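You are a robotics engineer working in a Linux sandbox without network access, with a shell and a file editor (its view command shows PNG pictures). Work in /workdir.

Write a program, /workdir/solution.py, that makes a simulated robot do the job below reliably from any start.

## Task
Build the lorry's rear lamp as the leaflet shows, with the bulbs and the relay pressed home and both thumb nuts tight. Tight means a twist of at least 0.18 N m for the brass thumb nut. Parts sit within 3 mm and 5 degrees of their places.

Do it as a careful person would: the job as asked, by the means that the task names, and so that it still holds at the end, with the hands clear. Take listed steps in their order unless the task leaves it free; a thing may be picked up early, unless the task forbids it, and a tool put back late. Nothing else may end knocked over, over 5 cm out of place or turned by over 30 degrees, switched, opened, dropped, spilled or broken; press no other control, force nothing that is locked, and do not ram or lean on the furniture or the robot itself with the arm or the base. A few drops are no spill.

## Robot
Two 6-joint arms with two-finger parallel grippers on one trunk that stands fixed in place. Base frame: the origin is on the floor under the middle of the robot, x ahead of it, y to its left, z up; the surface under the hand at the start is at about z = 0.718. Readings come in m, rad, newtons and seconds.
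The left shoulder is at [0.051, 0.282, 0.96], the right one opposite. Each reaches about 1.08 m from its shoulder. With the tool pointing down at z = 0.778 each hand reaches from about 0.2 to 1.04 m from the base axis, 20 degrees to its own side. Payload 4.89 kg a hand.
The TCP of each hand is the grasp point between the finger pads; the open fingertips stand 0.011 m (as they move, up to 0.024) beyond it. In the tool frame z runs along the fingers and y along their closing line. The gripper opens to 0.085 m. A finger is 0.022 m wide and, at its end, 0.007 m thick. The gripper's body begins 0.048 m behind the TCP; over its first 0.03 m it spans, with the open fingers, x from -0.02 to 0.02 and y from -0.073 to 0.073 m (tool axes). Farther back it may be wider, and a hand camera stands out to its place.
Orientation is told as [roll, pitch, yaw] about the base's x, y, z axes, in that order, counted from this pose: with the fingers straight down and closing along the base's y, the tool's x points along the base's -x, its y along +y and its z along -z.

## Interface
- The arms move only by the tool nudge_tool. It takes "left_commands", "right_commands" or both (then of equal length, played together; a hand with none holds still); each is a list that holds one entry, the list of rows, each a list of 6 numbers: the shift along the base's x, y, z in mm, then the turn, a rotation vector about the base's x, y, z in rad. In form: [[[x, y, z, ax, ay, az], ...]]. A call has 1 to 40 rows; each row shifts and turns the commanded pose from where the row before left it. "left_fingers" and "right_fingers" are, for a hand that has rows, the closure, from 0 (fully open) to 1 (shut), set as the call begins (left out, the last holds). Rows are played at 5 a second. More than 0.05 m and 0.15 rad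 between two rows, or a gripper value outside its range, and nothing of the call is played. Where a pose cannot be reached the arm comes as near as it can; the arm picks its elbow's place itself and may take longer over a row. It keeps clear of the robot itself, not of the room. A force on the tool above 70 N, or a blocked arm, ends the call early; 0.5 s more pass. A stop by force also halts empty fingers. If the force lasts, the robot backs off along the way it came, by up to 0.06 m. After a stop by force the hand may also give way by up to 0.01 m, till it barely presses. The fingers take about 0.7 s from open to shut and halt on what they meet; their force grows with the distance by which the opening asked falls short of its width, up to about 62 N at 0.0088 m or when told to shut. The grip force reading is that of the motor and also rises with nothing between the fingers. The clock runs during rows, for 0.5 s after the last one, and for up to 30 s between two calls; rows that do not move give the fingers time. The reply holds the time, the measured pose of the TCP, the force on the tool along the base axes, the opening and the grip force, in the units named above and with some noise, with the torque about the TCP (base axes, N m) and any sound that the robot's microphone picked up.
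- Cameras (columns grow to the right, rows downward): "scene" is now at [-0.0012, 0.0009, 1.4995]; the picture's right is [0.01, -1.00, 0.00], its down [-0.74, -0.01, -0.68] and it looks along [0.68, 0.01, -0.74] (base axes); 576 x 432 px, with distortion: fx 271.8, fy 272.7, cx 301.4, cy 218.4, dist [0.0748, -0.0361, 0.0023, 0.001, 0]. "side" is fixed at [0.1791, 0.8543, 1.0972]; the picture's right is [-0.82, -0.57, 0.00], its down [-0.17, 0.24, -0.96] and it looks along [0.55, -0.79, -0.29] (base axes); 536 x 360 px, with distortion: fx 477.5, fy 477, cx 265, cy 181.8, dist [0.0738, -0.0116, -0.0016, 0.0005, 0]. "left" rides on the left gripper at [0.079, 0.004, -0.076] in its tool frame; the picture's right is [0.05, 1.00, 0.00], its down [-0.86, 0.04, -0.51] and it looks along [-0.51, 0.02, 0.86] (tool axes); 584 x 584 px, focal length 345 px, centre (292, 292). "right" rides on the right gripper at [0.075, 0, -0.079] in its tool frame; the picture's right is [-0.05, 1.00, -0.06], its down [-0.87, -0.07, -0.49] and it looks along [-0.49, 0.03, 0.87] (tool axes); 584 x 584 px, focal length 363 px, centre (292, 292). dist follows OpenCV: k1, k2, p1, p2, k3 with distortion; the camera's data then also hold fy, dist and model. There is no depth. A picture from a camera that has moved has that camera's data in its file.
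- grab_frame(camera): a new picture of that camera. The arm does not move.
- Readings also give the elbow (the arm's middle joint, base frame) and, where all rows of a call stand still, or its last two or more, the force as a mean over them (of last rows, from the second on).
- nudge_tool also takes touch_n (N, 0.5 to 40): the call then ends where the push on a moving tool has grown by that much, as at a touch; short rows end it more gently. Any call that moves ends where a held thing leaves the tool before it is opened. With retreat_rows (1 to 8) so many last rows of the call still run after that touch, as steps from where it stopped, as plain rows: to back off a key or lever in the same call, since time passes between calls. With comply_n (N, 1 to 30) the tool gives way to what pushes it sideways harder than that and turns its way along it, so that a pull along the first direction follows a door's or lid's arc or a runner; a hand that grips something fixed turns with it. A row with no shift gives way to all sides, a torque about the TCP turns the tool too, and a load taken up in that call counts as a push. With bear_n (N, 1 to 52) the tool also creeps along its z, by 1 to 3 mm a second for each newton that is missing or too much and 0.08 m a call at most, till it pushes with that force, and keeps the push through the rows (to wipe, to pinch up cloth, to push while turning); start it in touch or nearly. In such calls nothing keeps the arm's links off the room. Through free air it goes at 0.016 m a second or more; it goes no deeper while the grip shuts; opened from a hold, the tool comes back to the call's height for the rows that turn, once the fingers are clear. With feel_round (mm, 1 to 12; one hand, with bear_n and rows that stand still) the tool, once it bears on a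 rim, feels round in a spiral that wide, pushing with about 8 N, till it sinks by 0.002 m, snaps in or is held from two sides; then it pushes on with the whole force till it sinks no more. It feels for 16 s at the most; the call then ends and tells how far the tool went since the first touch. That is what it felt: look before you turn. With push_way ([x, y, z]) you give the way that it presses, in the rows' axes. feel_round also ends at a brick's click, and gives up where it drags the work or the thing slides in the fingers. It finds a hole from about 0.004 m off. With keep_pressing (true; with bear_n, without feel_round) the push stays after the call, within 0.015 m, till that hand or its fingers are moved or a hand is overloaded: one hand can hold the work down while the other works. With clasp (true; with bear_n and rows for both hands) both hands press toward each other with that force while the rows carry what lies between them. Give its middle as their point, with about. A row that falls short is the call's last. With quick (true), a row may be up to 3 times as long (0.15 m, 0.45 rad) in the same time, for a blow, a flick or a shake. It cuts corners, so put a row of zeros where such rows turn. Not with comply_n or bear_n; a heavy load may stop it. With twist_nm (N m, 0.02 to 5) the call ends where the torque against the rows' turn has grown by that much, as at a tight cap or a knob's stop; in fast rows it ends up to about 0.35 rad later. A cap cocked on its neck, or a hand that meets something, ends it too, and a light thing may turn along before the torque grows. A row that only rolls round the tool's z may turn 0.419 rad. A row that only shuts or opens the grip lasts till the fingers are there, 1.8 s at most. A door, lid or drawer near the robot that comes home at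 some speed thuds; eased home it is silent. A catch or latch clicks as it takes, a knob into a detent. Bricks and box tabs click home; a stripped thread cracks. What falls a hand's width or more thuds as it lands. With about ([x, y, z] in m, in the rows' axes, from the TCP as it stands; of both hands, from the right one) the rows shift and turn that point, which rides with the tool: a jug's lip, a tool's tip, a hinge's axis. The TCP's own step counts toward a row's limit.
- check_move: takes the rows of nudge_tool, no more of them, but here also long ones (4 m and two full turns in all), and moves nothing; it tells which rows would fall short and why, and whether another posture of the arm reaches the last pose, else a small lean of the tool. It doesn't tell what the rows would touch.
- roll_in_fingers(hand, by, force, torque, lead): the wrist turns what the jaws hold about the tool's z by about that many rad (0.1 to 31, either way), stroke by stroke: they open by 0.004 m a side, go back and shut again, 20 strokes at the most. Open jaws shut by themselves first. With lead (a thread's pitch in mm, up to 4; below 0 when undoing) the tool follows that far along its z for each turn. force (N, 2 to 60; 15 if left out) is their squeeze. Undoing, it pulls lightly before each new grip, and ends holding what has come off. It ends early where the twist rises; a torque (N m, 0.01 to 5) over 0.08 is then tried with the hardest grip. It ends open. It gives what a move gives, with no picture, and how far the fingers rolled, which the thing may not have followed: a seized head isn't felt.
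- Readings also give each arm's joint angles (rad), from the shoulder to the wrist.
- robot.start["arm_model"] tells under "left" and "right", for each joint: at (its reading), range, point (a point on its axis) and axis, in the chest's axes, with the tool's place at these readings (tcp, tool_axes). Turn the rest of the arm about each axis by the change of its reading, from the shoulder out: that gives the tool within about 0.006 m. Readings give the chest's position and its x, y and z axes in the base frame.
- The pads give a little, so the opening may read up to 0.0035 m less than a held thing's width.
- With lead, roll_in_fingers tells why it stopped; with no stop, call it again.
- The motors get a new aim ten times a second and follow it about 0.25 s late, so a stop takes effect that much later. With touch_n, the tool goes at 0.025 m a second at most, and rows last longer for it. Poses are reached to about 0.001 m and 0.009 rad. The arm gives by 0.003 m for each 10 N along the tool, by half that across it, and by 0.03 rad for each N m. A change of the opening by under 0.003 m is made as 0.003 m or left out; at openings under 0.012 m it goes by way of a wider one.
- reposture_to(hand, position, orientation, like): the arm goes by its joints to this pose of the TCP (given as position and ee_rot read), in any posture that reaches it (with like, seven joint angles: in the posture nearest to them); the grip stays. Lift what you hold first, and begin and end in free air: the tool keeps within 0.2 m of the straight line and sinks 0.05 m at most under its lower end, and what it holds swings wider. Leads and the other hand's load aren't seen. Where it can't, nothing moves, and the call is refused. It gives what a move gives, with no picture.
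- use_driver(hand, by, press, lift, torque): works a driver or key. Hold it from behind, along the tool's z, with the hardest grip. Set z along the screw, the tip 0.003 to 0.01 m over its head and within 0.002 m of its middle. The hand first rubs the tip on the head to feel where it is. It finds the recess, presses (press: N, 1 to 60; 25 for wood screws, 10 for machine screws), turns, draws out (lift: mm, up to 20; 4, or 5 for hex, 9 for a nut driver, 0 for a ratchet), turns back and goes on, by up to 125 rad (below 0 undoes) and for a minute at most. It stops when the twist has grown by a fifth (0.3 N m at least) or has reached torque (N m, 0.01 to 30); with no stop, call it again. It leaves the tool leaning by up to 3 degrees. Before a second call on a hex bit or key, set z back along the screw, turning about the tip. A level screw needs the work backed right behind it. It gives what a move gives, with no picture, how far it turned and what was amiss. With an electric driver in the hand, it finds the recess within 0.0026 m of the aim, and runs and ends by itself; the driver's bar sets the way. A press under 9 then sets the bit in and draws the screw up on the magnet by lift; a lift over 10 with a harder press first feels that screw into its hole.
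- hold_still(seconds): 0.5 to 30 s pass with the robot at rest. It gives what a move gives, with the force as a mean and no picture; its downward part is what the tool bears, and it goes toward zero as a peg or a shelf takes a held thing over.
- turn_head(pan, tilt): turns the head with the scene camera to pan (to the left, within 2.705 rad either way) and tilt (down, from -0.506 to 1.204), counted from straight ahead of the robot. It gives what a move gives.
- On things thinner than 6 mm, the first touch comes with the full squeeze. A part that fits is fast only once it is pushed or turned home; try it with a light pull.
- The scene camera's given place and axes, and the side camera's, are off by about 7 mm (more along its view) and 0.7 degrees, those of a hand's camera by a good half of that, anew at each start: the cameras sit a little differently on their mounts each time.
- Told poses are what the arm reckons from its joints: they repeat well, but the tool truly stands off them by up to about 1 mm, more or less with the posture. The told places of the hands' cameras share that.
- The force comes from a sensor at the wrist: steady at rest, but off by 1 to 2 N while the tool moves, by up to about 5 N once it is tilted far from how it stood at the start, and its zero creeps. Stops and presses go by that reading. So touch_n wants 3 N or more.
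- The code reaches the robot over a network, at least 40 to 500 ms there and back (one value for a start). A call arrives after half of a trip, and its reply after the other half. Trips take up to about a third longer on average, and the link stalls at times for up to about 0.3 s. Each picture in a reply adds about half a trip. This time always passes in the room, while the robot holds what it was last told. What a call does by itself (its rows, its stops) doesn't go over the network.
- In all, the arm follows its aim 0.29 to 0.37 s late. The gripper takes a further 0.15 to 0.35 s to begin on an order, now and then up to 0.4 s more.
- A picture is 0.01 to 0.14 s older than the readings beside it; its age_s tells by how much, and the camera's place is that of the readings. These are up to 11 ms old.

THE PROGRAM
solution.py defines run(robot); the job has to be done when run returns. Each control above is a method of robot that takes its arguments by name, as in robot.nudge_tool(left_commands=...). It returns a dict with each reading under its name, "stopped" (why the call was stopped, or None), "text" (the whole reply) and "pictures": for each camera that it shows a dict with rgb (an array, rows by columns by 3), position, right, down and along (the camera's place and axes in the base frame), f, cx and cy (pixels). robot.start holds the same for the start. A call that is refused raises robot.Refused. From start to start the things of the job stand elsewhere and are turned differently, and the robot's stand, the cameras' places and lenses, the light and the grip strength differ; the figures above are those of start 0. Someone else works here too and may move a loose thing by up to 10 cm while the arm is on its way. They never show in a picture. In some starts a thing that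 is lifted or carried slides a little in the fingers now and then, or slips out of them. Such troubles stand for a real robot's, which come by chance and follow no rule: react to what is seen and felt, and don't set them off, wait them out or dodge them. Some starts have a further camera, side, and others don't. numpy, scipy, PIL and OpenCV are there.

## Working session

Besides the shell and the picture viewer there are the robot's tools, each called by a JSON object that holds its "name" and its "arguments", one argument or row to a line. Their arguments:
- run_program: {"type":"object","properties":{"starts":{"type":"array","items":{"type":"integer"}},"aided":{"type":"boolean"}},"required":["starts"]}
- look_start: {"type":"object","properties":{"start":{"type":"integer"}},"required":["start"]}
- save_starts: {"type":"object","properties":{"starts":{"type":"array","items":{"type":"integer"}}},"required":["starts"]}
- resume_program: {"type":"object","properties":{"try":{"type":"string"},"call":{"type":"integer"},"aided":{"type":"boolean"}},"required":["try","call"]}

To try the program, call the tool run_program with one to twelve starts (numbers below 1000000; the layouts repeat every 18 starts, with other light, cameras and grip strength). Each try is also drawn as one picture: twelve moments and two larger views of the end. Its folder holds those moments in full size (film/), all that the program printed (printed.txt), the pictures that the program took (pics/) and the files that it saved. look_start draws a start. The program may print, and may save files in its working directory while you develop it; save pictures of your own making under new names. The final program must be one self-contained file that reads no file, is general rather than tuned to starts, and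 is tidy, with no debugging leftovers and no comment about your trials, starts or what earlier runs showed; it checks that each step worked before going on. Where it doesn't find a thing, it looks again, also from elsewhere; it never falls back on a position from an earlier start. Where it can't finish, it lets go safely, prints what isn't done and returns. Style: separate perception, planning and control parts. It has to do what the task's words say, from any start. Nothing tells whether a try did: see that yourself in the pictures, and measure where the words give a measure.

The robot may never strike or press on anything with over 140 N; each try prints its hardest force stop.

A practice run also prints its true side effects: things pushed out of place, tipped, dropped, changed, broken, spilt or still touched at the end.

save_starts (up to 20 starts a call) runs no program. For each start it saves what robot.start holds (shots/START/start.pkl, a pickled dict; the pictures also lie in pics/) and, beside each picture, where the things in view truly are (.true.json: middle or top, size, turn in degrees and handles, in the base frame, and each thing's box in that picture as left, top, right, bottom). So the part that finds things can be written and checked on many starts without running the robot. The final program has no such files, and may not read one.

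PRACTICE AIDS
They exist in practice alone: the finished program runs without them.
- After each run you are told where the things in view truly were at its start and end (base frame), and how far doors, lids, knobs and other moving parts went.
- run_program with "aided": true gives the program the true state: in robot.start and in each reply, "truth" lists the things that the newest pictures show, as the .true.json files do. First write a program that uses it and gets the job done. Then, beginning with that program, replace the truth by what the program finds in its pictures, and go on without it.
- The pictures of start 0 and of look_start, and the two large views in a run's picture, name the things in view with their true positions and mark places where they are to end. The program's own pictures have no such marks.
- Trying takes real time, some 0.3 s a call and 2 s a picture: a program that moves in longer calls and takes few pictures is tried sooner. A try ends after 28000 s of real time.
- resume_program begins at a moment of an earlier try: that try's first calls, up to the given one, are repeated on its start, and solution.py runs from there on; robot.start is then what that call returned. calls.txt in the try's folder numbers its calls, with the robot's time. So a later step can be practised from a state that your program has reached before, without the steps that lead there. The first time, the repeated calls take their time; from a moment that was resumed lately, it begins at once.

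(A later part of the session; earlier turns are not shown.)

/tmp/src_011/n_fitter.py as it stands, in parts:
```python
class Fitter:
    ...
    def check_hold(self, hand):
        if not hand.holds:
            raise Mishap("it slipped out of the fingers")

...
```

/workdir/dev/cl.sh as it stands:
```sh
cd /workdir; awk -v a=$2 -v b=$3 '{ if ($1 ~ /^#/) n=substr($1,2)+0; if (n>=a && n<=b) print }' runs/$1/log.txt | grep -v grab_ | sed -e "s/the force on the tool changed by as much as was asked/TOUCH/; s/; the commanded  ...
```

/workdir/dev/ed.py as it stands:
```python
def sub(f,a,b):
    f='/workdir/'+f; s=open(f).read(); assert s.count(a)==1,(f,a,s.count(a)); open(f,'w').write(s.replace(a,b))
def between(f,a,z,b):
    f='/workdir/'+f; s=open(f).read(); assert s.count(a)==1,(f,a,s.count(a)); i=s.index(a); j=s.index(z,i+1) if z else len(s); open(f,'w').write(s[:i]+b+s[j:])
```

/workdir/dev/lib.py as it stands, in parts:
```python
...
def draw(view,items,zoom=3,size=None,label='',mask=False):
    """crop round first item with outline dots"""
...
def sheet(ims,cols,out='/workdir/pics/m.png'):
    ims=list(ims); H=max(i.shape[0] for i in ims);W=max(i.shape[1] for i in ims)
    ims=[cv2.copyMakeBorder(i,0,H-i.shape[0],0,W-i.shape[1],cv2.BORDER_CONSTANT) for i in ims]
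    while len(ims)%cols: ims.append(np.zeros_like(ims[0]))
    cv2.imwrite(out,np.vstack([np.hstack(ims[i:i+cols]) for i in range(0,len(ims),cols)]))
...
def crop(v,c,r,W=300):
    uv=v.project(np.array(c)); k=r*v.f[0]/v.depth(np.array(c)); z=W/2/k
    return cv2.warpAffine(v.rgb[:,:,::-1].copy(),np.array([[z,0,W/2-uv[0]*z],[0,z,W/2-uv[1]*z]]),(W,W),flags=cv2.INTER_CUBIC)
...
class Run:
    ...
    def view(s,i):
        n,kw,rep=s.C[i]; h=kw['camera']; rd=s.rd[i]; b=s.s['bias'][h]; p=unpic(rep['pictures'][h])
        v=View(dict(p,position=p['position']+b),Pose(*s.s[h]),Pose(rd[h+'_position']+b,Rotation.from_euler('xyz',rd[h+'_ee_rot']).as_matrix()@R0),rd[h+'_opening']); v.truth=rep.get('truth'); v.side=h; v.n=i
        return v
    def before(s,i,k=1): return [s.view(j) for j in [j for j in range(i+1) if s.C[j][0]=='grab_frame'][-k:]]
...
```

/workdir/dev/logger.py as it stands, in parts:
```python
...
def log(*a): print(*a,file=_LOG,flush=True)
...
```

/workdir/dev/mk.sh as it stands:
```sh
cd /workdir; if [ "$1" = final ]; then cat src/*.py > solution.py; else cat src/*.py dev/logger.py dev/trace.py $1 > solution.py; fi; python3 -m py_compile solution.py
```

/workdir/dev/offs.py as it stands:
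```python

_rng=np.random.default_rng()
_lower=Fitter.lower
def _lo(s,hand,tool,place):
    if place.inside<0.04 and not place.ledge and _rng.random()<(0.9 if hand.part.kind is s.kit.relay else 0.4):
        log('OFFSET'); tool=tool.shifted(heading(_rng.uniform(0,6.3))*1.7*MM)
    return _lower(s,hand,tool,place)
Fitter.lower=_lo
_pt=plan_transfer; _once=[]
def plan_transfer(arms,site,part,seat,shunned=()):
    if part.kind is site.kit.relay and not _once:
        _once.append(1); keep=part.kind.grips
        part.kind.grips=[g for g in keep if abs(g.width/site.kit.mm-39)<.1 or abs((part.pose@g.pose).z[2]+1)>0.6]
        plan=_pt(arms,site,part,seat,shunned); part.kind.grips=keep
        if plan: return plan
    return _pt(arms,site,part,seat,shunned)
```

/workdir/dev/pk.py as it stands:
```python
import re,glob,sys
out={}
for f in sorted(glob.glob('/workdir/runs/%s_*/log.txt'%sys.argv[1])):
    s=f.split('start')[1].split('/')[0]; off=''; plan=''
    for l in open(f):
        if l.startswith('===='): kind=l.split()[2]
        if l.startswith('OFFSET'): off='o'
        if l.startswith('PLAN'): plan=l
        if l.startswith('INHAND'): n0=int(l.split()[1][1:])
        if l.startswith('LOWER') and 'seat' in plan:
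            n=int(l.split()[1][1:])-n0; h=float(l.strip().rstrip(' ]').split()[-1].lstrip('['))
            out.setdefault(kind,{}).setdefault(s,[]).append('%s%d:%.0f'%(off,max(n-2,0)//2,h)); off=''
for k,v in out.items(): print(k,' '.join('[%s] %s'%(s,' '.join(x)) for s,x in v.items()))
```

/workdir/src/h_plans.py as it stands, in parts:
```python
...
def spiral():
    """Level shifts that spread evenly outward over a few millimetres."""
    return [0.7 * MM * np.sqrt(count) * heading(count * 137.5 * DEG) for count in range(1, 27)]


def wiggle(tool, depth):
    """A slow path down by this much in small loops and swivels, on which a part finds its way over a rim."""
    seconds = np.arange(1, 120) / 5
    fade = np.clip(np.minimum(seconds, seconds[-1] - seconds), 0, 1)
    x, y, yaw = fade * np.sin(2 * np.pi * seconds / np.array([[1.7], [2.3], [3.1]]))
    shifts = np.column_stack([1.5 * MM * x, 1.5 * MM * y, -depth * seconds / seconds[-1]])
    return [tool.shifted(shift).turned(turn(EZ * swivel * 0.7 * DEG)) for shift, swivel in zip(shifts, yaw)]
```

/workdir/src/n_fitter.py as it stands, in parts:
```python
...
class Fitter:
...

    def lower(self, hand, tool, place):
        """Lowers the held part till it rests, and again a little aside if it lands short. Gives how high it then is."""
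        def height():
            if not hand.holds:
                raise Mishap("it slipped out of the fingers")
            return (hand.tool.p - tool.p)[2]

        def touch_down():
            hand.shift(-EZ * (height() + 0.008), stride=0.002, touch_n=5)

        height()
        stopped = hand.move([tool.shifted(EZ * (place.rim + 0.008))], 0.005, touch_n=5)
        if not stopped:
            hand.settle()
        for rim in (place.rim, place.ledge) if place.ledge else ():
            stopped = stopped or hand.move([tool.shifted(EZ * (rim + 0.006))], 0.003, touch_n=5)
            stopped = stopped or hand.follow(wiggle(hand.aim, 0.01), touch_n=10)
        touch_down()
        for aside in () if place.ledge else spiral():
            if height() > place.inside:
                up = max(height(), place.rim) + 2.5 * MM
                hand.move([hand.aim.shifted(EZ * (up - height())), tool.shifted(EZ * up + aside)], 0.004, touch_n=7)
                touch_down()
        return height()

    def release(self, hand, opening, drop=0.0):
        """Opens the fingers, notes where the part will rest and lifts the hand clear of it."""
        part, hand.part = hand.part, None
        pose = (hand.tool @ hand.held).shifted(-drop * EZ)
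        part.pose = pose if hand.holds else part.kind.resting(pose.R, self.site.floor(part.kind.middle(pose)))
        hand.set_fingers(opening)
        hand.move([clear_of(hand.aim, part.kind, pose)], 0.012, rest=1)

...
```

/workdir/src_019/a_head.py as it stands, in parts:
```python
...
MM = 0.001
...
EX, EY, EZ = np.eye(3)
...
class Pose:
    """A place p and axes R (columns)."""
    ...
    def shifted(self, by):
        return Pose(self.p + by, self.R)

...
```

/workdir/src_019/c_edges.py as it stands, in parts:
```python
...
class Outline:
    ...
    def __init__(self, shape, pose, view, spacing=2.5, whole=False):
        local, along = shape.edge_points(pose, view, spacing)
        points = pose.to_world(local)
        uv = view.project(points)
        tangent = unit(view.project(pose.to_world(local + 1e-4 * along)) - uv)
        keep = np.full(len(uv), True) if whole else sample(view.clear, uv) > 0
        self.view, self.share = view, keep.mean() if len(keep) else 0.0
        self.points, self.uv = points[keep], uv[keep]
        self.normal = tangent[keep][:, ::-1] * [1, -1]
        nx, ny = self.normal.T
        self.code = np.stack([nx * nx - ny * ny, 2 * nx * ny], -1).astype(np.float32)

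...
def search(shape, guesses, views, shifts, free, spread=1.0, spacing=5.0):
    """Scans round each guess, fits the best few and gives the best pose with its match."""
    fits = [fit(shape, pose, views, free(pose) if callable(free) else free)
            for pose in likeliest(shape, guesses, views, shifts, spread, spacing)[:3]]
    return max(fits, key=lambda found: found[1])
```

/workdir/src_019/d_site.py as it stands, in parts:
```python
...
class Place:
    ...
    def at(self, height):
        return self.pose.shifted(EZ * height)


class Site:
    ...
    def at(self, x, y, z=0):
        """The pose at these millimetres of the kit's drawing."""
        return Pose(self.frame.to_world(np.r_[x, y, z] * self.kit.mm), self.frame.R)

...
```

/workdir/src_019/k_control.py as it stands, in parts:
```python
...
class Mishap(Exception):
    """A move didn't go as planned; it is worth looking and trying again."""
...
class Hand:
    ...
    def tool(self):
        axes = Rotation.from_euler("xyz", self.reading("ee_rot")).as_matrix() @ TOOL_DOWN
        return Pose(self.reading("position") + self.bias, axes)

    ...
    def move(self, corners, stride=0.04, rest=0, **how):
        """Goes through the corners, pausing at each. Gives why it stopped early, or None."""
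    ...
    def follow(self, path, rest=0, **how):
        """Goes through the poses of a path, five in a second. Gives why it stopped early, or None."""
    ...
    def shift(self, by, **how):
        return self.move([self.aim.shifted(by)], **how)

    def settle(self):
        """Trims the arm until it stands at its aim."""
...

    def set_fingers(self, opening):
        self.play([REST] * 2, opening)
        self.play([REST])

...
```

```bash
cd /workdir; for r in 013_start61 015_start79; do n=$(awk '/STEP relay/{f=1} f&&/^INHAND/{x=substr($2,2)} END{print x}' runs/$r/log.txt); sh dev/cl.sh $r $((n)) $((n+7)) 190 | tr -s ' '; done; sh dev/cl.sh 028_start205 681 692 170 | tr -s ' '
```

```text
INHAND #635 at[ 39.5 -42.2 44.5] t0 err[-0. 0.4 0.9] T1
#636 {touch_n: 5} 2rows r t1429 p[647.8 -53.5 807.4] r[ 0.4 -34.4 88.1] F[-0.9 -1.2 0.9] T[ 0.09 -0.07 -0.03] op27.6 g27
#637 2rows r t1430 p[647.6 -54.4 807.9] r[ -0.2 -34.4 88.9] F[-1. -1.5 0.4] T[ 0.14 -0.08 -0.04] op27.6 g27
#638 {touch_n: 5} 7rows r t1432 p[647.4 -53.5 799.3] r[ -0.2 -34.4 88.9] F[-0.3 -0.9 -0.3] T[ 0.08 -0.03 -0.03] op27.6 g27 @ 5 : TOUCH
#639 {bear_n: 8, feel_round: 4} 2rows r t1449 p[646.9 -57.4 795.6] r[ -1. -35.5 89.6] F[1.7 0.1 8.7] T[ 0.24 -0.08 -0.16] op27.6 g27 {[-0.0008, -0.0035, -0.0029]}
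#640 {touch_n: 5} 3rows r t1450 p[646.7 -57.6 795.6] r[ -1.2 -35.7 89.6] F[ 1.6 -0.2 1.5] T[ 0.1 -0.09 -0.11] op27.6 g27 @ 3 : TOUCH
LOWER #640 [-0.5 -3.2 -0.8]
#641 1rows r t1451 p[646.6 -57.2 795.7] r[ -1.3 -35.2 89.8] F[ 5.7 0.6 -2.1] T[ 0.05 -0.31 -0.23] op27.6 g27
#642 {f: 0.605} 2rows r t1453 p[646.5 -57.2 795.8] r[ -1.4 -35.2 89.7] F[-0.4 -1.1 0.9] T[ 0.06 -0.01 0. ] op33.6 g0
INHAND #526 at[ 40.5 -41.6 44.7] t0 err[-0.9 0.9 0.6] T0
#527 {touch_n: 5} 2rows r t1301 p[647.9 -53.7 807.2] r[ -0.2 -35.2 88.4] F[ 0.2 -0.8 0.1] T[0.08 0.05 0.02] op27.5 g32
#528 2rows r t1302 p[647.6 -52.6 806.9] r[ -0.2 -35.2 88.9] F[ 0.9 -0.3 0. ] T[0.03 0.13 0.08] op27.5 g32
#529 {touch_n: 5} 7rows r t1304 p[647.3 -52.8 797.5] r[ -0.2 -35.2 88.9] F[ 0.7 -0.7 -0.6] T[0.03 0.12 0.07] op27.5 g31 @ 5 : TOUCH
LOWER #529 [-0. 0.2 2. ]
#530 1rows r t1305 p[647.3 -52.7 797.5] r[ -0.2 -35.1 88.9] F[ 0.9 -1.2 -2.5] T[-0.02 0.12 0.08] op27.5 g32
#531 {f: 0.605} 2rows r t1306 p[647.4 -52.8 798.6] r[ -0.2 -35.1 88.9] F[ 0.4 -0.7 0.6] T[0.06 0.08 0.03] op33.7 g0
#532 1rows r t1308 p[647.4 -52.8 798.5] r[ -0.2 -35.1 88.9] F[ 0.8 -1. 0.6] T[0.1 0.13 0.07] op33.7 g0
#533 4rows r t1309 p[647.3 -52.6 831.1] r[ -0.2 -35.1 88.9] F[ 0.4 -0.6 0.3] T[0.07 0.09 0.01] op33.7 g0
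INHAND #681 at[ 39.7 -42.3 44.8] t0 err[ 0.6 -0.1 0.4] T0
#682 {touch_n: 5} 2rows r t1550 p[648.8 -39.2 799.1] r[ 0.3 -0.6 -1.8] F[ 0.7 0.8 -0.4] T[-0.1 0.09 0. ] op27.6 g31 
#683 2rows r t1551 p[648.8 -39.2 799. ] r[-0.3 -0.1 -1.8] F[ 0.8 0.6 -0.1] T[-0.07 0.1 -0.01] op27.6 g32 
#684 {touch_n: 5} 10rows r t1554 p[648.5 -38.8 790. ] r[-0.2 -0.1 -1.8] F[ 0.6 1. -0.1] T[-0.02 0.07 0.01] op27.6 g31 @ 8 : TOUCH
#685 {touch_n: 7} 3rows r t1555 p[648.6 -39.8 794. ] r[-0.3 -0.1 -1.8] F[ 1.2 0.3 -1.5] T[-0.01 0.19 0. ] op27.6 g31 
#686 {touch_n: 5} 8rows r t1556 p[648.5 -38.9 790.4] r[-0.2 -0.1 -1.8] F[ 1.1 1.2 -0.2] T[-0.03 0.18 -0.01] op27.6 g32 @ 5 : TOUCH
#687 {touch_n: 7} 3rows r t1558 p[648.5 -40.9 794. ] r[-0.3 -0.1 -1.8] F[ 1. 1. -1.1] T[-0.12 0.15 -0.02] op27.6 g32 
#688 {touch_n: 5} 8rows r t1559 p[648.6 -41. 791.9] r[-0.3 -0.1 -1.8] F[ 1.3 0.5 -0.5] T[-0.05 0.15 -0.01] op27.6 g32 @ 4 : TOUCH
#689 {touch_n: 7} 3rows r t1561 p[649.4 -37.8 793.8] r[ 0.2 -0.5 -1.8] F[ 0.5 0.2 -0.8] T[-0.02 0.08 0.01] op27.6 g32 
#690 {touch_n: 5} 8rows r t1562 p[648.6 -38.7 791.1] r[-0.1 -0.2 -1.8] F[-1.2 -1.2 0.1] T[-0.19 0.27 -0.02] op27.6 g31 @ 5 : TOUCH
#691 {touch_n: 7} 3rows r t1564 p[648.3 -38.9 794. ] r[ 0.1 -0.4 -1.8] F[ 0.9 0.3 -0.9] T[-0.03 0.13 0. ] op27.6 g32 
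#692 {touch_n: 5} 8rows r t1565 p[648.2 -38.9 790.2] r[ 0.1 -0.4 -1.8] F[ 1.4 0.5 -0.3] T[-0.02 0.15 0. ] op27.6 g31 @ 5 : TOUCH
```

```bash
cd /workdir; cat > dev/q1.py <<'EOF'
exec(open('/workdir/dev/lib.py').read())
R=Run('028_start205'); site=R.site; kit=R.kit
ex=[k for k in R.K if k[0]=='examine' and k[2]['kind']=='relay']
ims=[]
for k in ex[:4]:
    P=Pose(*k[2]['pose']); print(k[1],P.R.round(2).tolist())
    for v in R.before(k[1],2): ims.append(draw(v,[(kit.relay.shape,P),(kit.blades,P)],size=290,label=str(v.n)))
hs=[k for k in R.K if k[0]=='housing']
v=R.before(hs[2][1],1)[0]; ims.append(crop(v,site.at(40,-42,8).p,0.03,290))
for n in (602,681): v=R.view(n); ims.append(crop(v,site.at(40,-42,20).p,0.04,290))
sheet(ims,4)
EOF
python3 dev/q1.py
```

```text
549 [[-0.0, -0.82, 0.57], [0.0, -0.57, -0.82], [1.0, 0.0, -0.0]]
568 [[-0.0, -0.02, 1.0], [0.0, -1.0, -0.02], [1.0, -0.0, -0.0]]
592 [[0.01, 1.0, 0.0], [-1.0, 0.01, -0.0], [0.0, 0.0, 1.0]]
671 [[0.71, 0.7, 0.0], [-0.7, 0.71, 0.0], [0.0, 0.0, 1.0]]
```

View /workdir/pics/m.png

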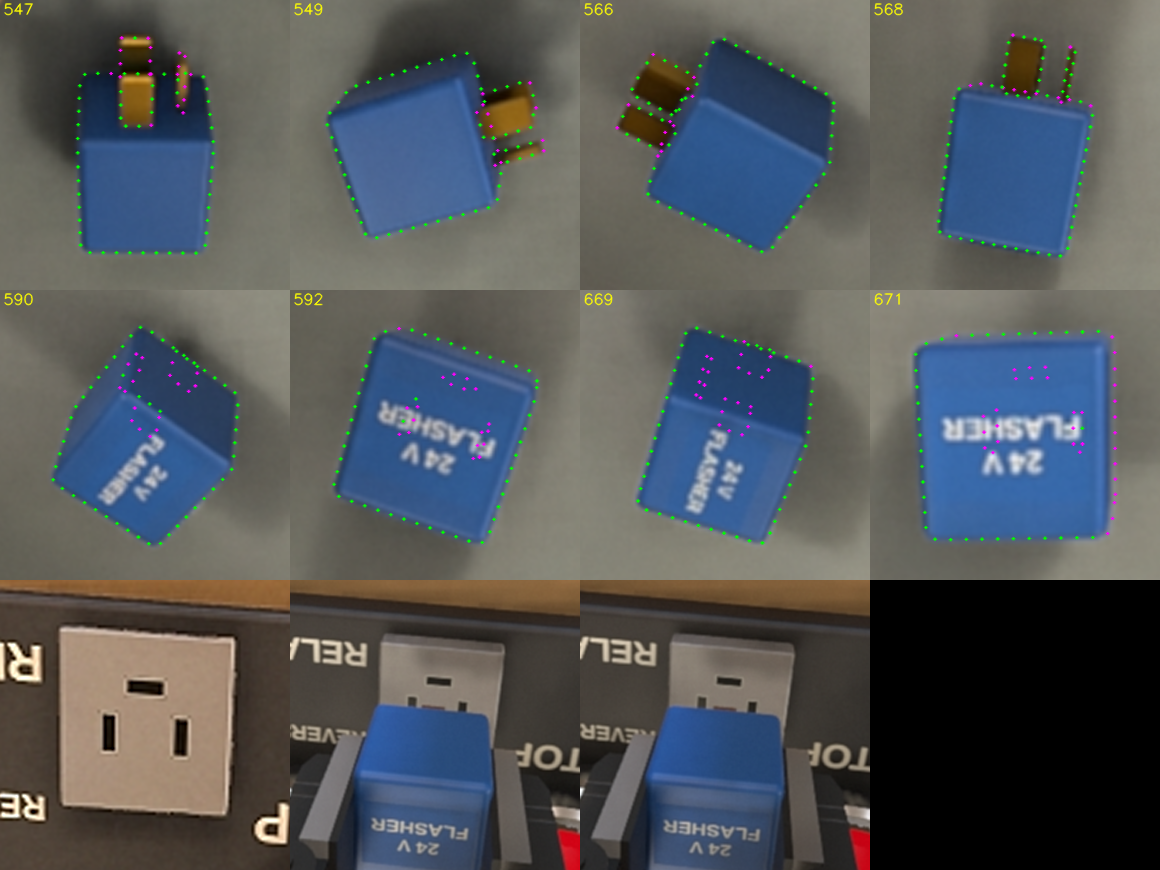

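```bash
cd /workdir; cat > dev/q2.py <<'EOF'
import re,glob,sys,numpy as np
for f in sorted(glob.glob('/workdir/runs/%s_*/log.txt'%sys.argv[1])):
    s=f.split('start')[1].split('/')[0]; on=0; seq=[]; H=[]; plan=''; press=[]
    for l in open(f):
        if l.startswith('==== STEP relay'): on=1
        if not on: continue
        if l.startswith('PLAN'): plan=l
        if l.startswith('INHAND'): seq=[]; ez=float(re.search(r'err\[([^\]]*)\]',l).group(1).split()[2])
        m=re.search(r' p\[([^\]]*)\].* F\[([^\]]*)\]',l)
        if m:
            p=np.array(m.group(1).split(),float); F=np.array(m.group(2).split(),float)
            if 'changed by as much' in l: seq.append(p)
            if re.search(r'op0\.\d',l): press.append((p[2],F[2],'T' if 'changed by' in l else 'S' if 'snap' in l or 'click' in l else ''))
        if l.startswith('LOWER') and 'seat' in plan:
            end=np.array(re.search(r'\[([^\]]*)\]',l).group(1).split(),float); goal=seq[-1]-end
            H.append('(e%.1f) '%ez+' '.join('%.1f'%h for h in (lambda a:a if len(a)<9 else a[[0,1,2,4,8,13,20,-1]])(np.sort([(q-goal)[2] for q in seq]))))
    print(s,' | '.join(H[:3]))
    i=[k for k,x in enumerate(press) if x[2]=='T']
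    if i: print('    press',' '.join('%.1f/%.0f%s'%(z-press[i[-1]][0],F,t) for z,F,t in press[i[0]:i[-1]-1]))
EOF
python3 dev/q2.py 028
```

```text
104 (e0.6) 1.1 4.3 4.4 4.4
    press 8.1/1T 8.0/4 6.4/8 5.9/11 5.4/15 4.5/19 2.5/17 0.0/20S -0.1/24 -0.1/29 -0.1/35
200 (e-0.3) 1.5 3.7 | (e-0.5) 2.0 3.1 4.4 4.5
    press 8.8/0T 8.8/4 8.1/9 6.3/10 5.9/15 5.7/18 5.3/22 4.6/26 3.8/30 0.2/29S 0.1/32 0.0/36 -0.1/42
205 (e0.5) 2.1 2.3 2.5 2.5 3.9 4.1 4.2 4.5 | (e0.4) 2.3 2.5 2.6 2.9 4.0 4.2 4.3 4.4 | (e-0.1) 2.6 2.6 3.0 3.4 4.1 4.2 4.4 4.5
56 (e-0.6) 1.0
    press 7.8/1T 7.5/3 7.0/7 5.9/10 5.1/15 4.3/18 3.8/21 0.8/21S -0.2/25 -0.2/29 -0.2/36
59 (e-0.2) 1.7 4.0 4.1 4.1 4.1 4.2 4.3 4.3
    press 8.8/0T 8.7/4 8.1/10 7.6/13 6.2/15 5.9/20 5.3/23 4.9/27 4.3/31 1.6/30 0.0/33S -0.2/38 -0.2/43 -0.3/48
61 (e1.1) 2.6 2.9 2.9 3.3 4.3 4.4 4.6 4.7 | (e5.7) 7.5 7.7 7.7 7.9 8.7 9.3 9.5 9.8 | (e1.4) 2.7 2.8 2.9 2.9 3.0 3.1 4.6 4.9
62 (e-0.4) 1.5 2.3 3.9 3.9 4.0 4.0
    press 9.0/-2T 8.7/4 8.3/7 6.2/9 6.1/13 5.5/18 5.0/22 4.6/26 4.3/30 0.2/27S 0.1/34 0.0/38 0.0/44
70 (e1.4) 2.1 2.3 2.3 3.1 4.6 4.7 4.8 5.0 | (e1.0) 2.5 2.6 2.6 3.0 4.4 4.5 4.7 4.9 | (e1.0) 1.9 2.1 3.7 4.4 4.5 4.5
    press 7.9/3T 7.9/6 7.4/11 6.0/12 5.6/16 5.3/20 4.4/23 3.9/27 -0.2/24S -0.3/28 -0.4/34 -0.4/38
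87 (e-0.0) 2.0 4.3
    press 8.1/1T 8.0/4 7.0/8 6.2/10 5.2/15 4.6/18 4.0/21 2.6/23 -0.2/23S -0.3/28 -0.4/35
96 (e-0.1) 1.9 3.3 3.3
    press 8.9/1T 8.7/5 8.5/8 7.8/12 6.9/16 5.7/18 5.4/22 4.9/26 4.4/31 4.0/36 -0.1/32S -0.1/37 -0.2/42 -0.2/46
```

```bash
cd /workdir; python3 - <<'EOF'
exec(open('/workdir/dev/ed.py').read())
between('src/n_fitter.py','    def lower(self','    def release(self','''    def lower(self, hand, tool, place):
        """Lowers the held part till it rests, and again a little aside if it lands short. Gives how high it then is."""
        hand.height_over(tool)
        stopped = hand.move([tool.shifted(EZ * (place.rim + 0.008))], 0.005, touch_n=5)
        if not stopped:
            hand.settle()
        for rim in (place.rim, place.ledge) if place.ledge else ():
            stopped = stopped or hand.move([tool.shifted(EZ * (rim + 0.006))], 0.003, touch_n=5)
            stopped = stopped or hand.follow(wiggle(hand.aim, 0.01), touch_n=10)
        height = self.touch_down(hand, tool, place)
        for aside in () if place.ledge else spiral():
            if height > place.inside:
                over = tool.shifted(EZ * (max(height, place.rim) + 3 * MM) + aside)
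                hand.move([hand.aim.shifted(EZ * (over.p - hand.aim.p)), over], 0.004, touch_n=7)
                height = self.touch_down(hand, tool, place)
        return height

    def touch_down(self, hand, tool, place):
        """Gives the height at which the held part stops. Only a push tells the relay's springy slots from their rim."""
        hand.shift(-EZ * (hand.height_over(tool) + 0.008), stride=0.002, touch_n=5)
        height = hand.height_over(tool)
        if hand.part.kind is self.kit.relay and place.inside < height < place.rim + 2 * MM:
            hand.shift(-0.008 * EZ, stride=0.003)
            height = hand.height_over(tool)
            hand.shift(0.008 * EZ, stride=0.005)
        return height

''')
sub('src/n_fitter.py','''        hand.height_over(tool)
        stopped''','''        hand.check_hold()
        stopped''')
sub('src/k_control.py','''    def set_fingers(self''','''    def check_hold(self):
        if not self.holds:
            raise Mishap("it slipped out of the fingers")

    def height_over(self, goal):
        """How far above a pose the hand holds its part."""
        self.check_hold()
        return (self.tool.p - goal.p)[2]

    def set_fingers(self''')
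EOF
sh dev/sum.sh 028 200 56 59 62 87 96 104 | grep -vE '^(LOWER ref|\[|SITE)' | cut -c1-120; for s in 200 61; do awk '/STEP bezel/{f=1} /STEP thumb/{f=0} f&&/^(EXAM|LOWER|DRAW|PLAN|!!)/' runs/028_start$s/log.txt | cut -c1-100; done
```

```text
#### 200
==== STEP bezel  #405 t645
EXAMINE #409 bezel at[ -9. 151.9 0.1] t0 err[-0.4 0.1 -0.2] T0 s0.42
PLAN bezel R c1.8 tilt20/20 w71 op85/85 seat
INHAND #420 at[-0.3 24.3 77.1] t0 err[0.7 0.1 0.2] T1
LOWER #430 [-1.1  1.4 12.5]
NOTSEEN #437 bezel at[-0.3 24.4 9. ] t0 err[ 0.8 -0.9 -12.3] T4 s0.00 [-0.8  1.1  0.8]
EXAMINE #441 bezel at[-1.2 22.6 20.8] t5 err[-0.9 0.1 -0.6] T4 s0.35
PLAN bezel R c1.3 tilt5/0 w71 op85/85 seat
DRAW #450 True
INHAND #452 at[-0.7 24.1 77. ] t0 err[-0.4 -0.4 -0.9] T1
LOWER #465 [-0.2  1.6 10.1]
EXAMINE #476 bezel at[-1.6 24.4 9. ] t0 err[-0.1 -0.6 -1.3] T0 s0.38
==== STEP relay  #570 t1354
EXAMINE #574 relay at[199.2 51.4 -1. ] t90 err[-0.1 0.3 -0.3] T90 s0.75
PLAN relay R c8.4 tilt0/0 w39 op55/55 [ 221. -225.  -10.]
INHAND #581 at[ 220.5 -214.4 15.6] t90 err[-0.5 -0.3 0.2] T90
LOWER #584 [ 0.3 -0.1  0. ]
EXAMINE #592 relay at[ 220.4 -215.7 -10. ] t90 err[-0.8 -0.1 -0.2] T90 s0.67
PLAN relay R c7.5 tilt55/35 w28 op44/34 seat
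OFFSET
INHAND #601 at[ 40.7 -41.5 44.3] t0 err[-0.3 -0.6 -0.3] T0
LOWER #607 [-0.4  0.2  1.5]
NOTSEEN #614 relay at[ 39.5 -42.6 25. ] t0 err[ 0.7 -2.4 -4.5] T0 s-0.09 [0.6 0.2 0.4]
EXAMINE #618 relay at[ 37.4 -43.8 29.2] t1 err[-0.4 -0.3 -0.3] T0 s0.79
PLAN relay R c0.1 tilt1/0 w28 op44/44 seat
DRAW #624 True
OFFSET
INHAND #626 at[ 39. -42.5 44.2] t0 err[-0.2 0.1 -0.5] T1
LOWER #636 [-0.5  1.3  2. ]
END
#### 56
==== STEP bezel  #373 t635
EXAMINE #377 bezel at[ -9. 151.7 -0. ] t0 err[-0.3 0.3 -0.1] T0 s0.43
PLAN bezel R c1.7 tilt20/20 w72 op85/85 seat
INHAND #387 at[ 0.6 24.1 76.2] t0 err[-0.4 -0.7 -0.3] T0
LOWER #395 [-0.4  1.  36.7]
NOTSEEN #402 bezel at[ 0.2 24.2 9. ] t0 err[-0.2 -0.2 -1.1] T0 s0.00 [-0.1  0.3  0.1]
EXAMINE #406 bezel at[ 0. 24.2 9. ] t0 err[-0.2 -0.1 -1.1] T0 s0.38
#### 59
==== STEP bezel  #394 t628
EXAMINE #398 bezel at[ 4.7 167.8 -0.5] t0 err[-0.2 0.7 -0.2] T0 s0.41
PLAN bezel R c2.0 tilt20/20 w71 op85/85 seat
INHAND #408 at[-0.3 24.2 77. ] t0 err[-0.1 1.1 -0.2] T0
LOWER #418 [-0.7  1.4  5.3]
NOTSEEN #425 bezel at[-0.3 24.4 9. ] t0 err[ 0.1 0.1 -0.9] T0 s0.00 [-0.5  0.5  0.1]
EXAMINE #429 bezel at[-0.9 23.9 9. ] t0 err[-0.3 0.7 -0.9] T0 s0.36
#### 62
#### 87
==== STEP bezel  #366 t574
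EXAMINE #370 bezel at[ 19.6 161.5 -0.9] t0 err[ 0.5 0.3 -0.4] T0 s0.43
PLAN bezel R c1.3 tilt10/10 w71 op85/85 seat
INHAND #379 at[-0.3 24.3 76.9] t0 err[ 0.6 0.5 -0.9] T0
LOWER #386 [-0.4  1.  39.5]
NOTSEEN #393 bezel at[ 0. 24.4 9. ] t0 err[-0.4 0.2 -0.7] T0 s0.00 [0.  0.4 0.2]
EXAMINE #397 bezel at[-0.3 24.9 9. ] t0 err[ 0.1 0.4 -0.7] T0 s0.39
#### 96
==== STEP thumb nut  #477 t1004
EXAMINE #482 thumb nut at[298.3 64.8 -8.4] t0 err[ 0. -0.3 0.2] T0 s0.60
PLAN thumb nut R c0.8 tilt0/0 w25 op41/41 seat
NOTSEEN #485 thumb nut at[298.3 64.8 -8.4] t0 err[-77. -24.3 0.2] T0 s-0.01 [-0. -0. -0.]
!! take Mishap it was no longer where it had been seen #485
EXAMINE #492 thumb nut None was at[298.3 64.8 -8.4] t0 err[-77. -24.3 0.2] T0
SEARCH #498 False thumb nut [[271.0, 146.0, -5.0]]
EXAMINE #502 thumb nut at[271.2 146.1 -7.5] t0 err[0.6 0.1 1.1] T0 s0.61
PLAN thumb nut R c0.6 tilt0/0 w25 op41/41 seat
OFFSET
INHAND #510 at[145.7 23.7 51.1] t0 err[ 0.5 -0.7 0.7] T0
LOWER #516 [ 0.3 -1.3 -0.6]
#### 104
==== STEP bezel  #379 t720
EXAMINE #383 bezel at[-27.9 169.7 0.1] t0 err[0.4 0.6 1. ] T0 s0.44
PLAN bezel L c1.6 tilt20/20 w70 op85/85 seat
INHAND #396 at[ 0.2 23.3 77.8] t0 err[-0.4 1.2 1.1] T0
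LOWER #406 [-0.6  2.3  1.3]
NOTSEEN #413 bezel at[-0.6 23.7 9. ] t0 err[ 0.9 -0. -0.4] T0 s0.00 [-0.3  0.3 -0.4]
EXAMINE #417 bezel at[-1.4 23.3 9. ] t0 err[ 0.5 0.7 -0.4] T0 s0.41
EXAMINE #409 bezel at[ -9. 151.9 0.1] t0 err[-0.4 0.1 -0.2] T0 s0.42
PLAN bezel R c1.8 tilt20/20 w71 op85/85 seat
LOWER #430 [-1.1  1.4 12.5]
EXAMINE #441 bezel at[-1.2 22.6 20.8] t5 err[-0.9 0.1 -0.6] T4 s0.35
PLAN bezel R c1.3 tilt5/0 w71 op85/85 seat
DRAW #450 True
LOWER #465 [-0.2  1.6 10.1]
EXAMINE #476 bezel at[-1.6 24.4 9. ] t0 err[-0.1 -0.6 -1.3] T0 s0.38
EXAMINE #431 bezel at[ 13.2 158.3 0.2] t0 err[ 0.2 -0.4 1.1] T0 s0.44
PLAN bezel R c1.1 tilt0/0 w71 op85/85 seat
LOWER #447 [-0.2 -0.2 45.3]
DRAW #448 True
!! set_down Mishap it would not go in #448
EXAMINE #459 bezel at[ -0.3 154. 0. ] t0 err[0.4 0. 1. ] T0 s0.41
PLAN bezel L c1.1 tilt10/10 w71 op85/85 seat
LOWER #482 [-1.   1.9 15.2]
EXAMINE #493 bezel at[ 0.4 23.1 20.3] t4 err[ 0.5 -0.4 -0. ] T5 s0.35
PLAN bezel L c1.2 tilt4/0 w71 op85/85 seat
DRAW #507 True
LOWER #516 [-0.4  0.8 34.5]
EXAMINE #527 bezel at[-0.2 23.7 9. ] t0 err[ 0.1 0.2 -0.2] T0 s0.38
```

```bash
cd /workdir; sh dev/mk.sh; timeout 500 python3 dev/fake.py 3 2>&1 | tail -2; python3 - <<'EOF'
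s=open('/workdir/dev/offs.py').read()
open('/workdir/dev/offs2.py','w').write(s[:s.index('_pt=')].replace('else 0.4','else 0.0').replace('0.9 if','0.7 if'))
EOF
sh dev/mk.sh dev/offs2.py
```

```text
The lamp is built.
time 788.0000000000001 pics 140
```

{"name": "run_program", "arguments": {
  "starts": [205,61,70,200],
  "aided": true
}}

```text
start 205: the program ran to its end; ended at 1391 s after 584 calls; force stops 0; side effects: none; picture: runs/029_start205/film.png
truly, at the start (base frame, m): lamp reflector middle [0.665, 0.425, 0.73], turned 94.0 degrees; amber lamp lens middle [0.627, -0.394, 0.752], turned 62.0 degrees; lamp reflector middle [0.529, 0.196, 0.73], turned 144.0 degrees; red lamp lens middle [0.779, -0.408, 0.751], turned -81.0 degrees; lamp reflector middle [0.756, 0.444, 0.73], turned -140.0 degrees; white lamp lens middle [0.608, -0.216, 0.754], turned 11.0 degrees; chrome lamp bezel middle [0.846, -0.019, 0.741], turned 109.0 degrees; lamp bulb middle [0.8, 0.303, 0.737], turned -7.0 degrees; lamp bulb middle [0.662, 0.189, 0.737], turned 176.0 degrees; lamp bulb middle [0.882, 0.407, 0.728], turned -39.0 degrees; brass thumb nut middle [0.963, -0.405, 0.725], turned -9.0 degrees; brass thumb nut middle [0.852, -0.183, 0.734], turned -159.0 degrees; flasher relay middle [0.924, -0.267, 0.731], turned 120.0 degrees; rear lamp housing middle [0.691, -0.001, 0.747], turned -92.0 degrees; lamp kit board middle [0.744, -0.002, 0.73], turned -92.0 degrees
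truly, at the end (base frame, m): lamp reflector middle [0.713, -0.08, 0.755], turned 16.0 degrees; amber lamp lens middle [0.717, 0.078, 0.77], turned 163.0 degrees; lamp reflector middle [0.716, 0.078, 0.755], turned 121.0 degrees; red lamp lens middle [0.714, -0.001, 0.77], turned -81.0 degrees; lamp reflector middle [0.714, -0.001, 0.755], turned 160.0 degrees; white lamp lens middle [0.713, -0.08, 0.77], turned 44.0 degrees; chrome lamp bezel middle [0.714, 0.0, 0.751], turned 89.0 degrees; lamp bulb middle [0.717, 0.078, 0.766], turned 31.0 degrees; lamp bulb middle [0.715, -0.001, 0.766], turned 148.0 degrees; lamp bulb middle [0.712, -0.08, 0.766], turned 58.0 degrees; brass thumb nut middle [0.719, 0.143, 0.763], turned -32.0 degrees; brass thumb nut middle [0.71, -0.145, 0.763], turned 140.0 degrees; flasher relay middle [0.648, -0.039, 0.759], turned -91.0 degrees; teal bike shorts middle [0.686, -0.572, 0.75], its own corners (two of the hem, then the upper outer ends) [[0.639, -0.56, 0.719], [0.641, -0.678, 0.719], [0.75, -0.696, 0.722], [0.78, -0.547, 0.72]], the middle of its top edge [0.705, -0.649, 0.719], 19% lying open
The lamp is built.

start 61: the program ran to its end; ended at 1337 s after 569 calls; force stops 0; side effects: none; picture: runs/029_start61/film.png
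truly, at the start (base frame, m): lamp reflector middle [0.665, 0.425, 0.73], turned 94.0 degrees; amber lamp lens middle [0.627, -0.394, 0.752], turned 62.0 degrees; lamp reflector middle [0.529, 0.196, 0.73], turned 144.0 degrees; red lamp lens middle [0.779, -0.408, 0.751], turned -81.0 degrees; lamp reflector middle [0.756, 0.444, 0.73], turned -140.0 degrees; white lamp lens middle [0.608, -0.216, 0.754], turned 11.0 degrees; chrome lamp bezel middle [0.846, -0.019, 0.741], turned 109.0 degrees; lamp bulb middle [0.8, 0.303, 0.737], turned -7.0 degrees; lamp bulb middle [0.662, 0.189, 0.737], turned 176.0 degrees; lamp bulb middle [0.882, 0.407, 0.728], turned -39.0 degrees; brass thumb nut middle [0.963, -0.405, 0.725], turned -9.0 degrees; brass thumb nut middle [0.852, -0.183, 0.734], turned -159.0 degrees; flasher relay middle [0.924, -0.267, 0.731], turned 120.0 degrees; rear lamp housing middle [0.691, -0.001, 0.747], turned -92.0 degrees; lamp kit board middle [0.744, -0.002, 0.73], turned -92.0 degrees
truly, at the end (base frame, m): lamp reflector middle [0.711, -0.081, 0.755], turned 14.0 degrees; amber lamp lens middle [0.716, 0.078, 0.77], turned 168.0 degrees; lamp reflector middle [0.716, 0.078, 0.755], turned 136.0 degrees; red lamp lens middle [0.714, -0.001, 0.77], turned -78.0 degrees; lamp reflector middle [0.714, -0.001, 0.755], turned 165.0 degrees; white lamp lens middle [0.712, -0.08, 0.77], turned 42.0 degrees; chrome lamp bezel middle [0.714, -0.001, 0.751], turned 88.0 degrees; lamp bulb middle [0.717, 0.078, 0.766], turned 25.0 degrees; lamp bulb middle [0.714, -0.001, 0.766], turned 153.0 degrees; lamp bulb middle [0.712, -0.08, 0.766], turned 57.0 degrees; brass thumb nut middle [0.719, 0.143, 0.763], turned -36.0 degrees; brass thumb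 nut middle [0.71, -0.146, 0.763], turned 30.0 degrees; flasher relay middle [0.648, -0.039, 0.759], turned -92.0 degrees; teal bike shorts middle [0.686, -0.572, 0.75], its own corners (two of the hem, then the upper outer ends) [[0.639, -0.56, 0.719], [0.641, -0.678, 0.719], [0.75, -0.696, 0.722], [0.78, -0.547, 0.72]], the middle of its top edge [0.705, -0.649, 0.719], 19% lying open
The lamp is built.

start 70: the program ran to its end; ended at 1399 s after 585 calls; force stops 0; side effects: none; picture: runs/029_start70/film.png
truly, at the start (base frame, m): lamp reflector middle [1.007, 0.358, 0.739], turned 89.0 degrees; amber lamp lens middle [0.707, -0.385, 0.756], turned -142.0 degrees; lamp reflector middle [0.596, -0.01, 0.733], turned 132.0 degrees; red lamp lens middle [0.713, -0.282, 0.756], turned 125.0 degrees; lamp reflector middle [0.602, 0.158, 0.733], turned 93.0 degrees; white lamp lens middle [0.833, -0.334, 0.756], turned 74.0 degrees; chrome lamp bezel middle [0.934, -0.049, 0.744], turned -104.0 degrees; lamp bulb middle [0.94, 0.161, 0.739], turned -97.0 degrees; lamp bulb middle [0.909, 0.38, 0.731], turned -163.0 degrees; lamp bulb middle [0.709, 0.307, 0.735], turned -135.0 degrees; brass thumb nut middle [0.877, -0.396, 0.736], turned -58.0 degrees; brass thumb nut middle [0.848, -0.255, 0.736], turned -88.0 degrees; flasher relay middle [0.963, -0.298, 0.743], turned -37.0 degrees; teal bike shorts middle [0.77, -0.595, 0.753], its own corners (two of the hem, then the upper outer ends) [[0.723, -0.582, 0.721], [0.722, -0.7, 0.721], [0.83, -0.72, 0.725], [0.864, -0.572, 0.723]], the middle of its top edge [0.787, -0.672, 0.721], 19% lying open
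truly, at the end (base frame, m): lamp reflector middle [0.809, -0.103, 0.757], turned -8.0 degrees; amber lamp lens middle [0.819, 0.054, 0.772], turned -117.0 degrees; lamp reflector middle [0.819, 0.054, 0.757], turned 108.0 degrees; red lamp lens middle [0.814, -0.024, 0.772], turned 177.0 degrees; lamp reflector middle [0.814, -0.024, 0.757], turned 41.0 degrees; white lamp lens middle [0.809, -0.102, 0.772], turned 128.0 degrees; chrome lamp bezel middle [0.814, -0.024, 0.754], turned -94.0 degrees; lamp bulb middle [0.819, 0.053, 0.768], turned 57.0 degrees; lamp bulb middle [0.814, -0.025, 0.768], turned 147.0 degrees; lamp bulb middle [0.81, -0.103, 0.768], turned 179.0 degrees; brass thumb nut middle [0.806, -0.167, 0.766], turned -59.0 degrees; brass thumb nut middle [0.823, 0.118, 0.766], turned -63.0 degrees; flasher relay middle [0.748, -0.06, 0.762], turned -94.0 degrees; teal bike shorts middle [0.77, -0.595, 0.753], its own corners (two of the hem, then the upper outer ends) [[0.723, -0.582, 0.721], [0.722, -0.7, 0.721], [0.83, -0.72, 0.725], [0.864, -0.572, 0.723]], the middle of its top edge [0.787, -0.672, 0.721], 19% lying open
truly, parts that move: brown carton left wall turns from 90 (shut) to 0 (open) degrees: 2 at the start, 2 to 2 on the way, 2 at the end; brown carton back wall turns from 90 (shut) to 0 (open) degrees: 178 at the start, 178 to 178 on the way, 178 at the end; brown carton back bottom flap turns from 90 (shut) to 0 (open) degrees: 0 at the start, 0 to 0 on the way, 0 at the end
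The lamp is built.

start 200: the program ran to its end; ended at 1496 s after 662 calls; force stops 0; side effects: none; picture: runs/029_start200/film.png
truly, at the start (base frame, m): lamp reflector middle [0.827, 0.376, 0.725], turned 173.0 degrees; amber lamp lens middle [0.849, -0.431, 0.748], turned -146.0 degrees; lamp reflector middle [0.658, 0.092, 0.725], turned -43.0 degrees; red lamp lens middle [0.758, -0.393, 0.748], turned 86.0 degrees; lamp reflector middle [0.964, 0.226, 0.734], turned -171.0 degrees; white lamp lens middle [0.644, -0.295, 0.744], turned -4.0 degrees; chrome lamp bezel middle [0.931, -0.06, 0.736], turned 81.0 degrees; lamp bulb middle [0.872, 0.14, 0.731], turned 119.0 degrees; lamp bulb middle [0.9, 0.263, 0.731], turned -56.0 degrees; lamp bulb middle [0.817, 0.135, 0.731], turned 170.0 degrees; brass thumb nut middle [0.936, -0.258, 0.728], turned -68.0 degrees; brass thumb nut middle [1.015, -0.355, 0.719], turned -147.0 degrees; flasher relay middle [0.822, -0.262, 0.735], turned -127.0 degrees; rear lamp housing middle [0.78, -0.062, 0.742], turned -93.0 degrees; teal bike shorts middle [0.769, -0.633, 0.745], its own corners (two of the hem, then the upper outer ends) [[0.722, -0.621, 0.713], [0.723, -0.739, 0.713], [0.831, -0.758, 0.716], [0.863, -0.61, 0.715]], the middle of its top edge [0.787, -0.711, 0.713], 19% lying open; lamp kit board middle [0.834, -0.064, 0.724], turned -93.0 degrees
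truly, at the end (base frame, m): lamp reflector middle [0.803, -0.062, 0.749], turned 103.0 degrees; amber lamp lens middle [0.807, 0.018, 0.764], turned -116.0 degrees; lamp reflector middle [0.799, -0.142, 0.749], turned -3.0 degrees; red lamp lens middle [0.802, -0.062, 0.764], turned 151.0 degrees; lamp reflector middle [0.807, 0.017, 0.749], turned 158.0 degrees; white lamp lens middle [0.798, -0.142, 0.764], turned 42.0 degrees; chrome lamp bezel middle [0.803, -0.062, 0.746], turned 87.0 degrees; lamp bulb middle [0.803, -0.063, 0.76], turned 149.0 degrees; lamp bulb middle [0.807, 0.017, 0.76], turned 44.0 degrees; lamp bulb middle [0.8, -0.142, 0.76], turned 148.0 degrees; brass thumb nut middle [0.81, 0.082, 0.758], turned -69.0 degrees; brass thumb nut middle [0.797, -0.208, 0.758], turned 150.0 degrees; flasher relay middle [0.736, -0.099, 0.754], turned -92.0 degrees; teal bike shorts middle [0.769, -0.633, 0.745], its own corners (two of the hem, then the upper outer ends) [[0.722, -0.621, 0.713], [0.723, -0.739, 0.713], [0.831, -0.758, 0.716], [0.863, -0.61, 0.715]], the middle of its top edge [0.787, -0.711, 0.713], 19% lying open
truly, parts that move: brown carton left bottom flap turns from 90 (shut) to 0 (open) degrees: 0 at the start, 0 to 0 on the way, 0 at the end; brown carton back wall turns from 90 (shut) to 0 (open) degrees: 178 at the start, 178 to 178 on the way, 178 at the end
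The lamp is built.
```

```bash
cd /workdir; python3 dev/pk.py 029; python3 dev/q2.py 029 | grep -v press
```

```text
reflector [200] 1:1 1:2 1:1 [205] 1:1 0:1 0:1 [61] 0:1 1:1 0:1 [70] 0:1 2:1 2:-0
bulb [200] 1:1 0:0 0:1 [205] 0:-0 0:1 0:1 [61] 0:0 0:1 1:2 [70] 2:0 1:1 13:3
lens [200] 0:1 0:1 0:2 [205] 0:2 0:1 1:1 [61] 0:1 0:0 0:1 [70] 0:1 0:1 1:1
bezel [200] 4:15 5:7 [205] 4:1 [61] 3:38 [70] 4:1
thumb [200] 1:2 1:2 [205] 0:0 0:1 [61] 2:1 0:-1 [70] 0:1 0:0
relay [200] 1:-0 [205] o4:1 [61] o1:1 [70] 1:2
200 (e-0.3) -0.3
205 (e-0.3) 1.0 2.3
61 (e0.4) 1.3
70 (e1.3) 2.0
```

```bash
cd /workdir && cat dev/mk.sh && sh dev/mk.sh final && wc -l solution.py && awk 'length>120' solution.py | wc -l && python3 -m pyflakes solution.py; ls; ls runs | tail -5
```

```text
cd /workdir; if [ "$1" = final ]; then cat src/*.py > solution.py; else cat src/*.py dev/logger.py dev/trace.py $1 > solution.py; fi; python3 -m py_compile solution.py
1920 solution.py
0
__pycache__
dev
dump.py
pics
runs
shots
solution.py
src
src_015
src_019
start0
028_start96
029_start200
029_start205
029_start61
029_start70
python3.13: No module named pyflakes
```

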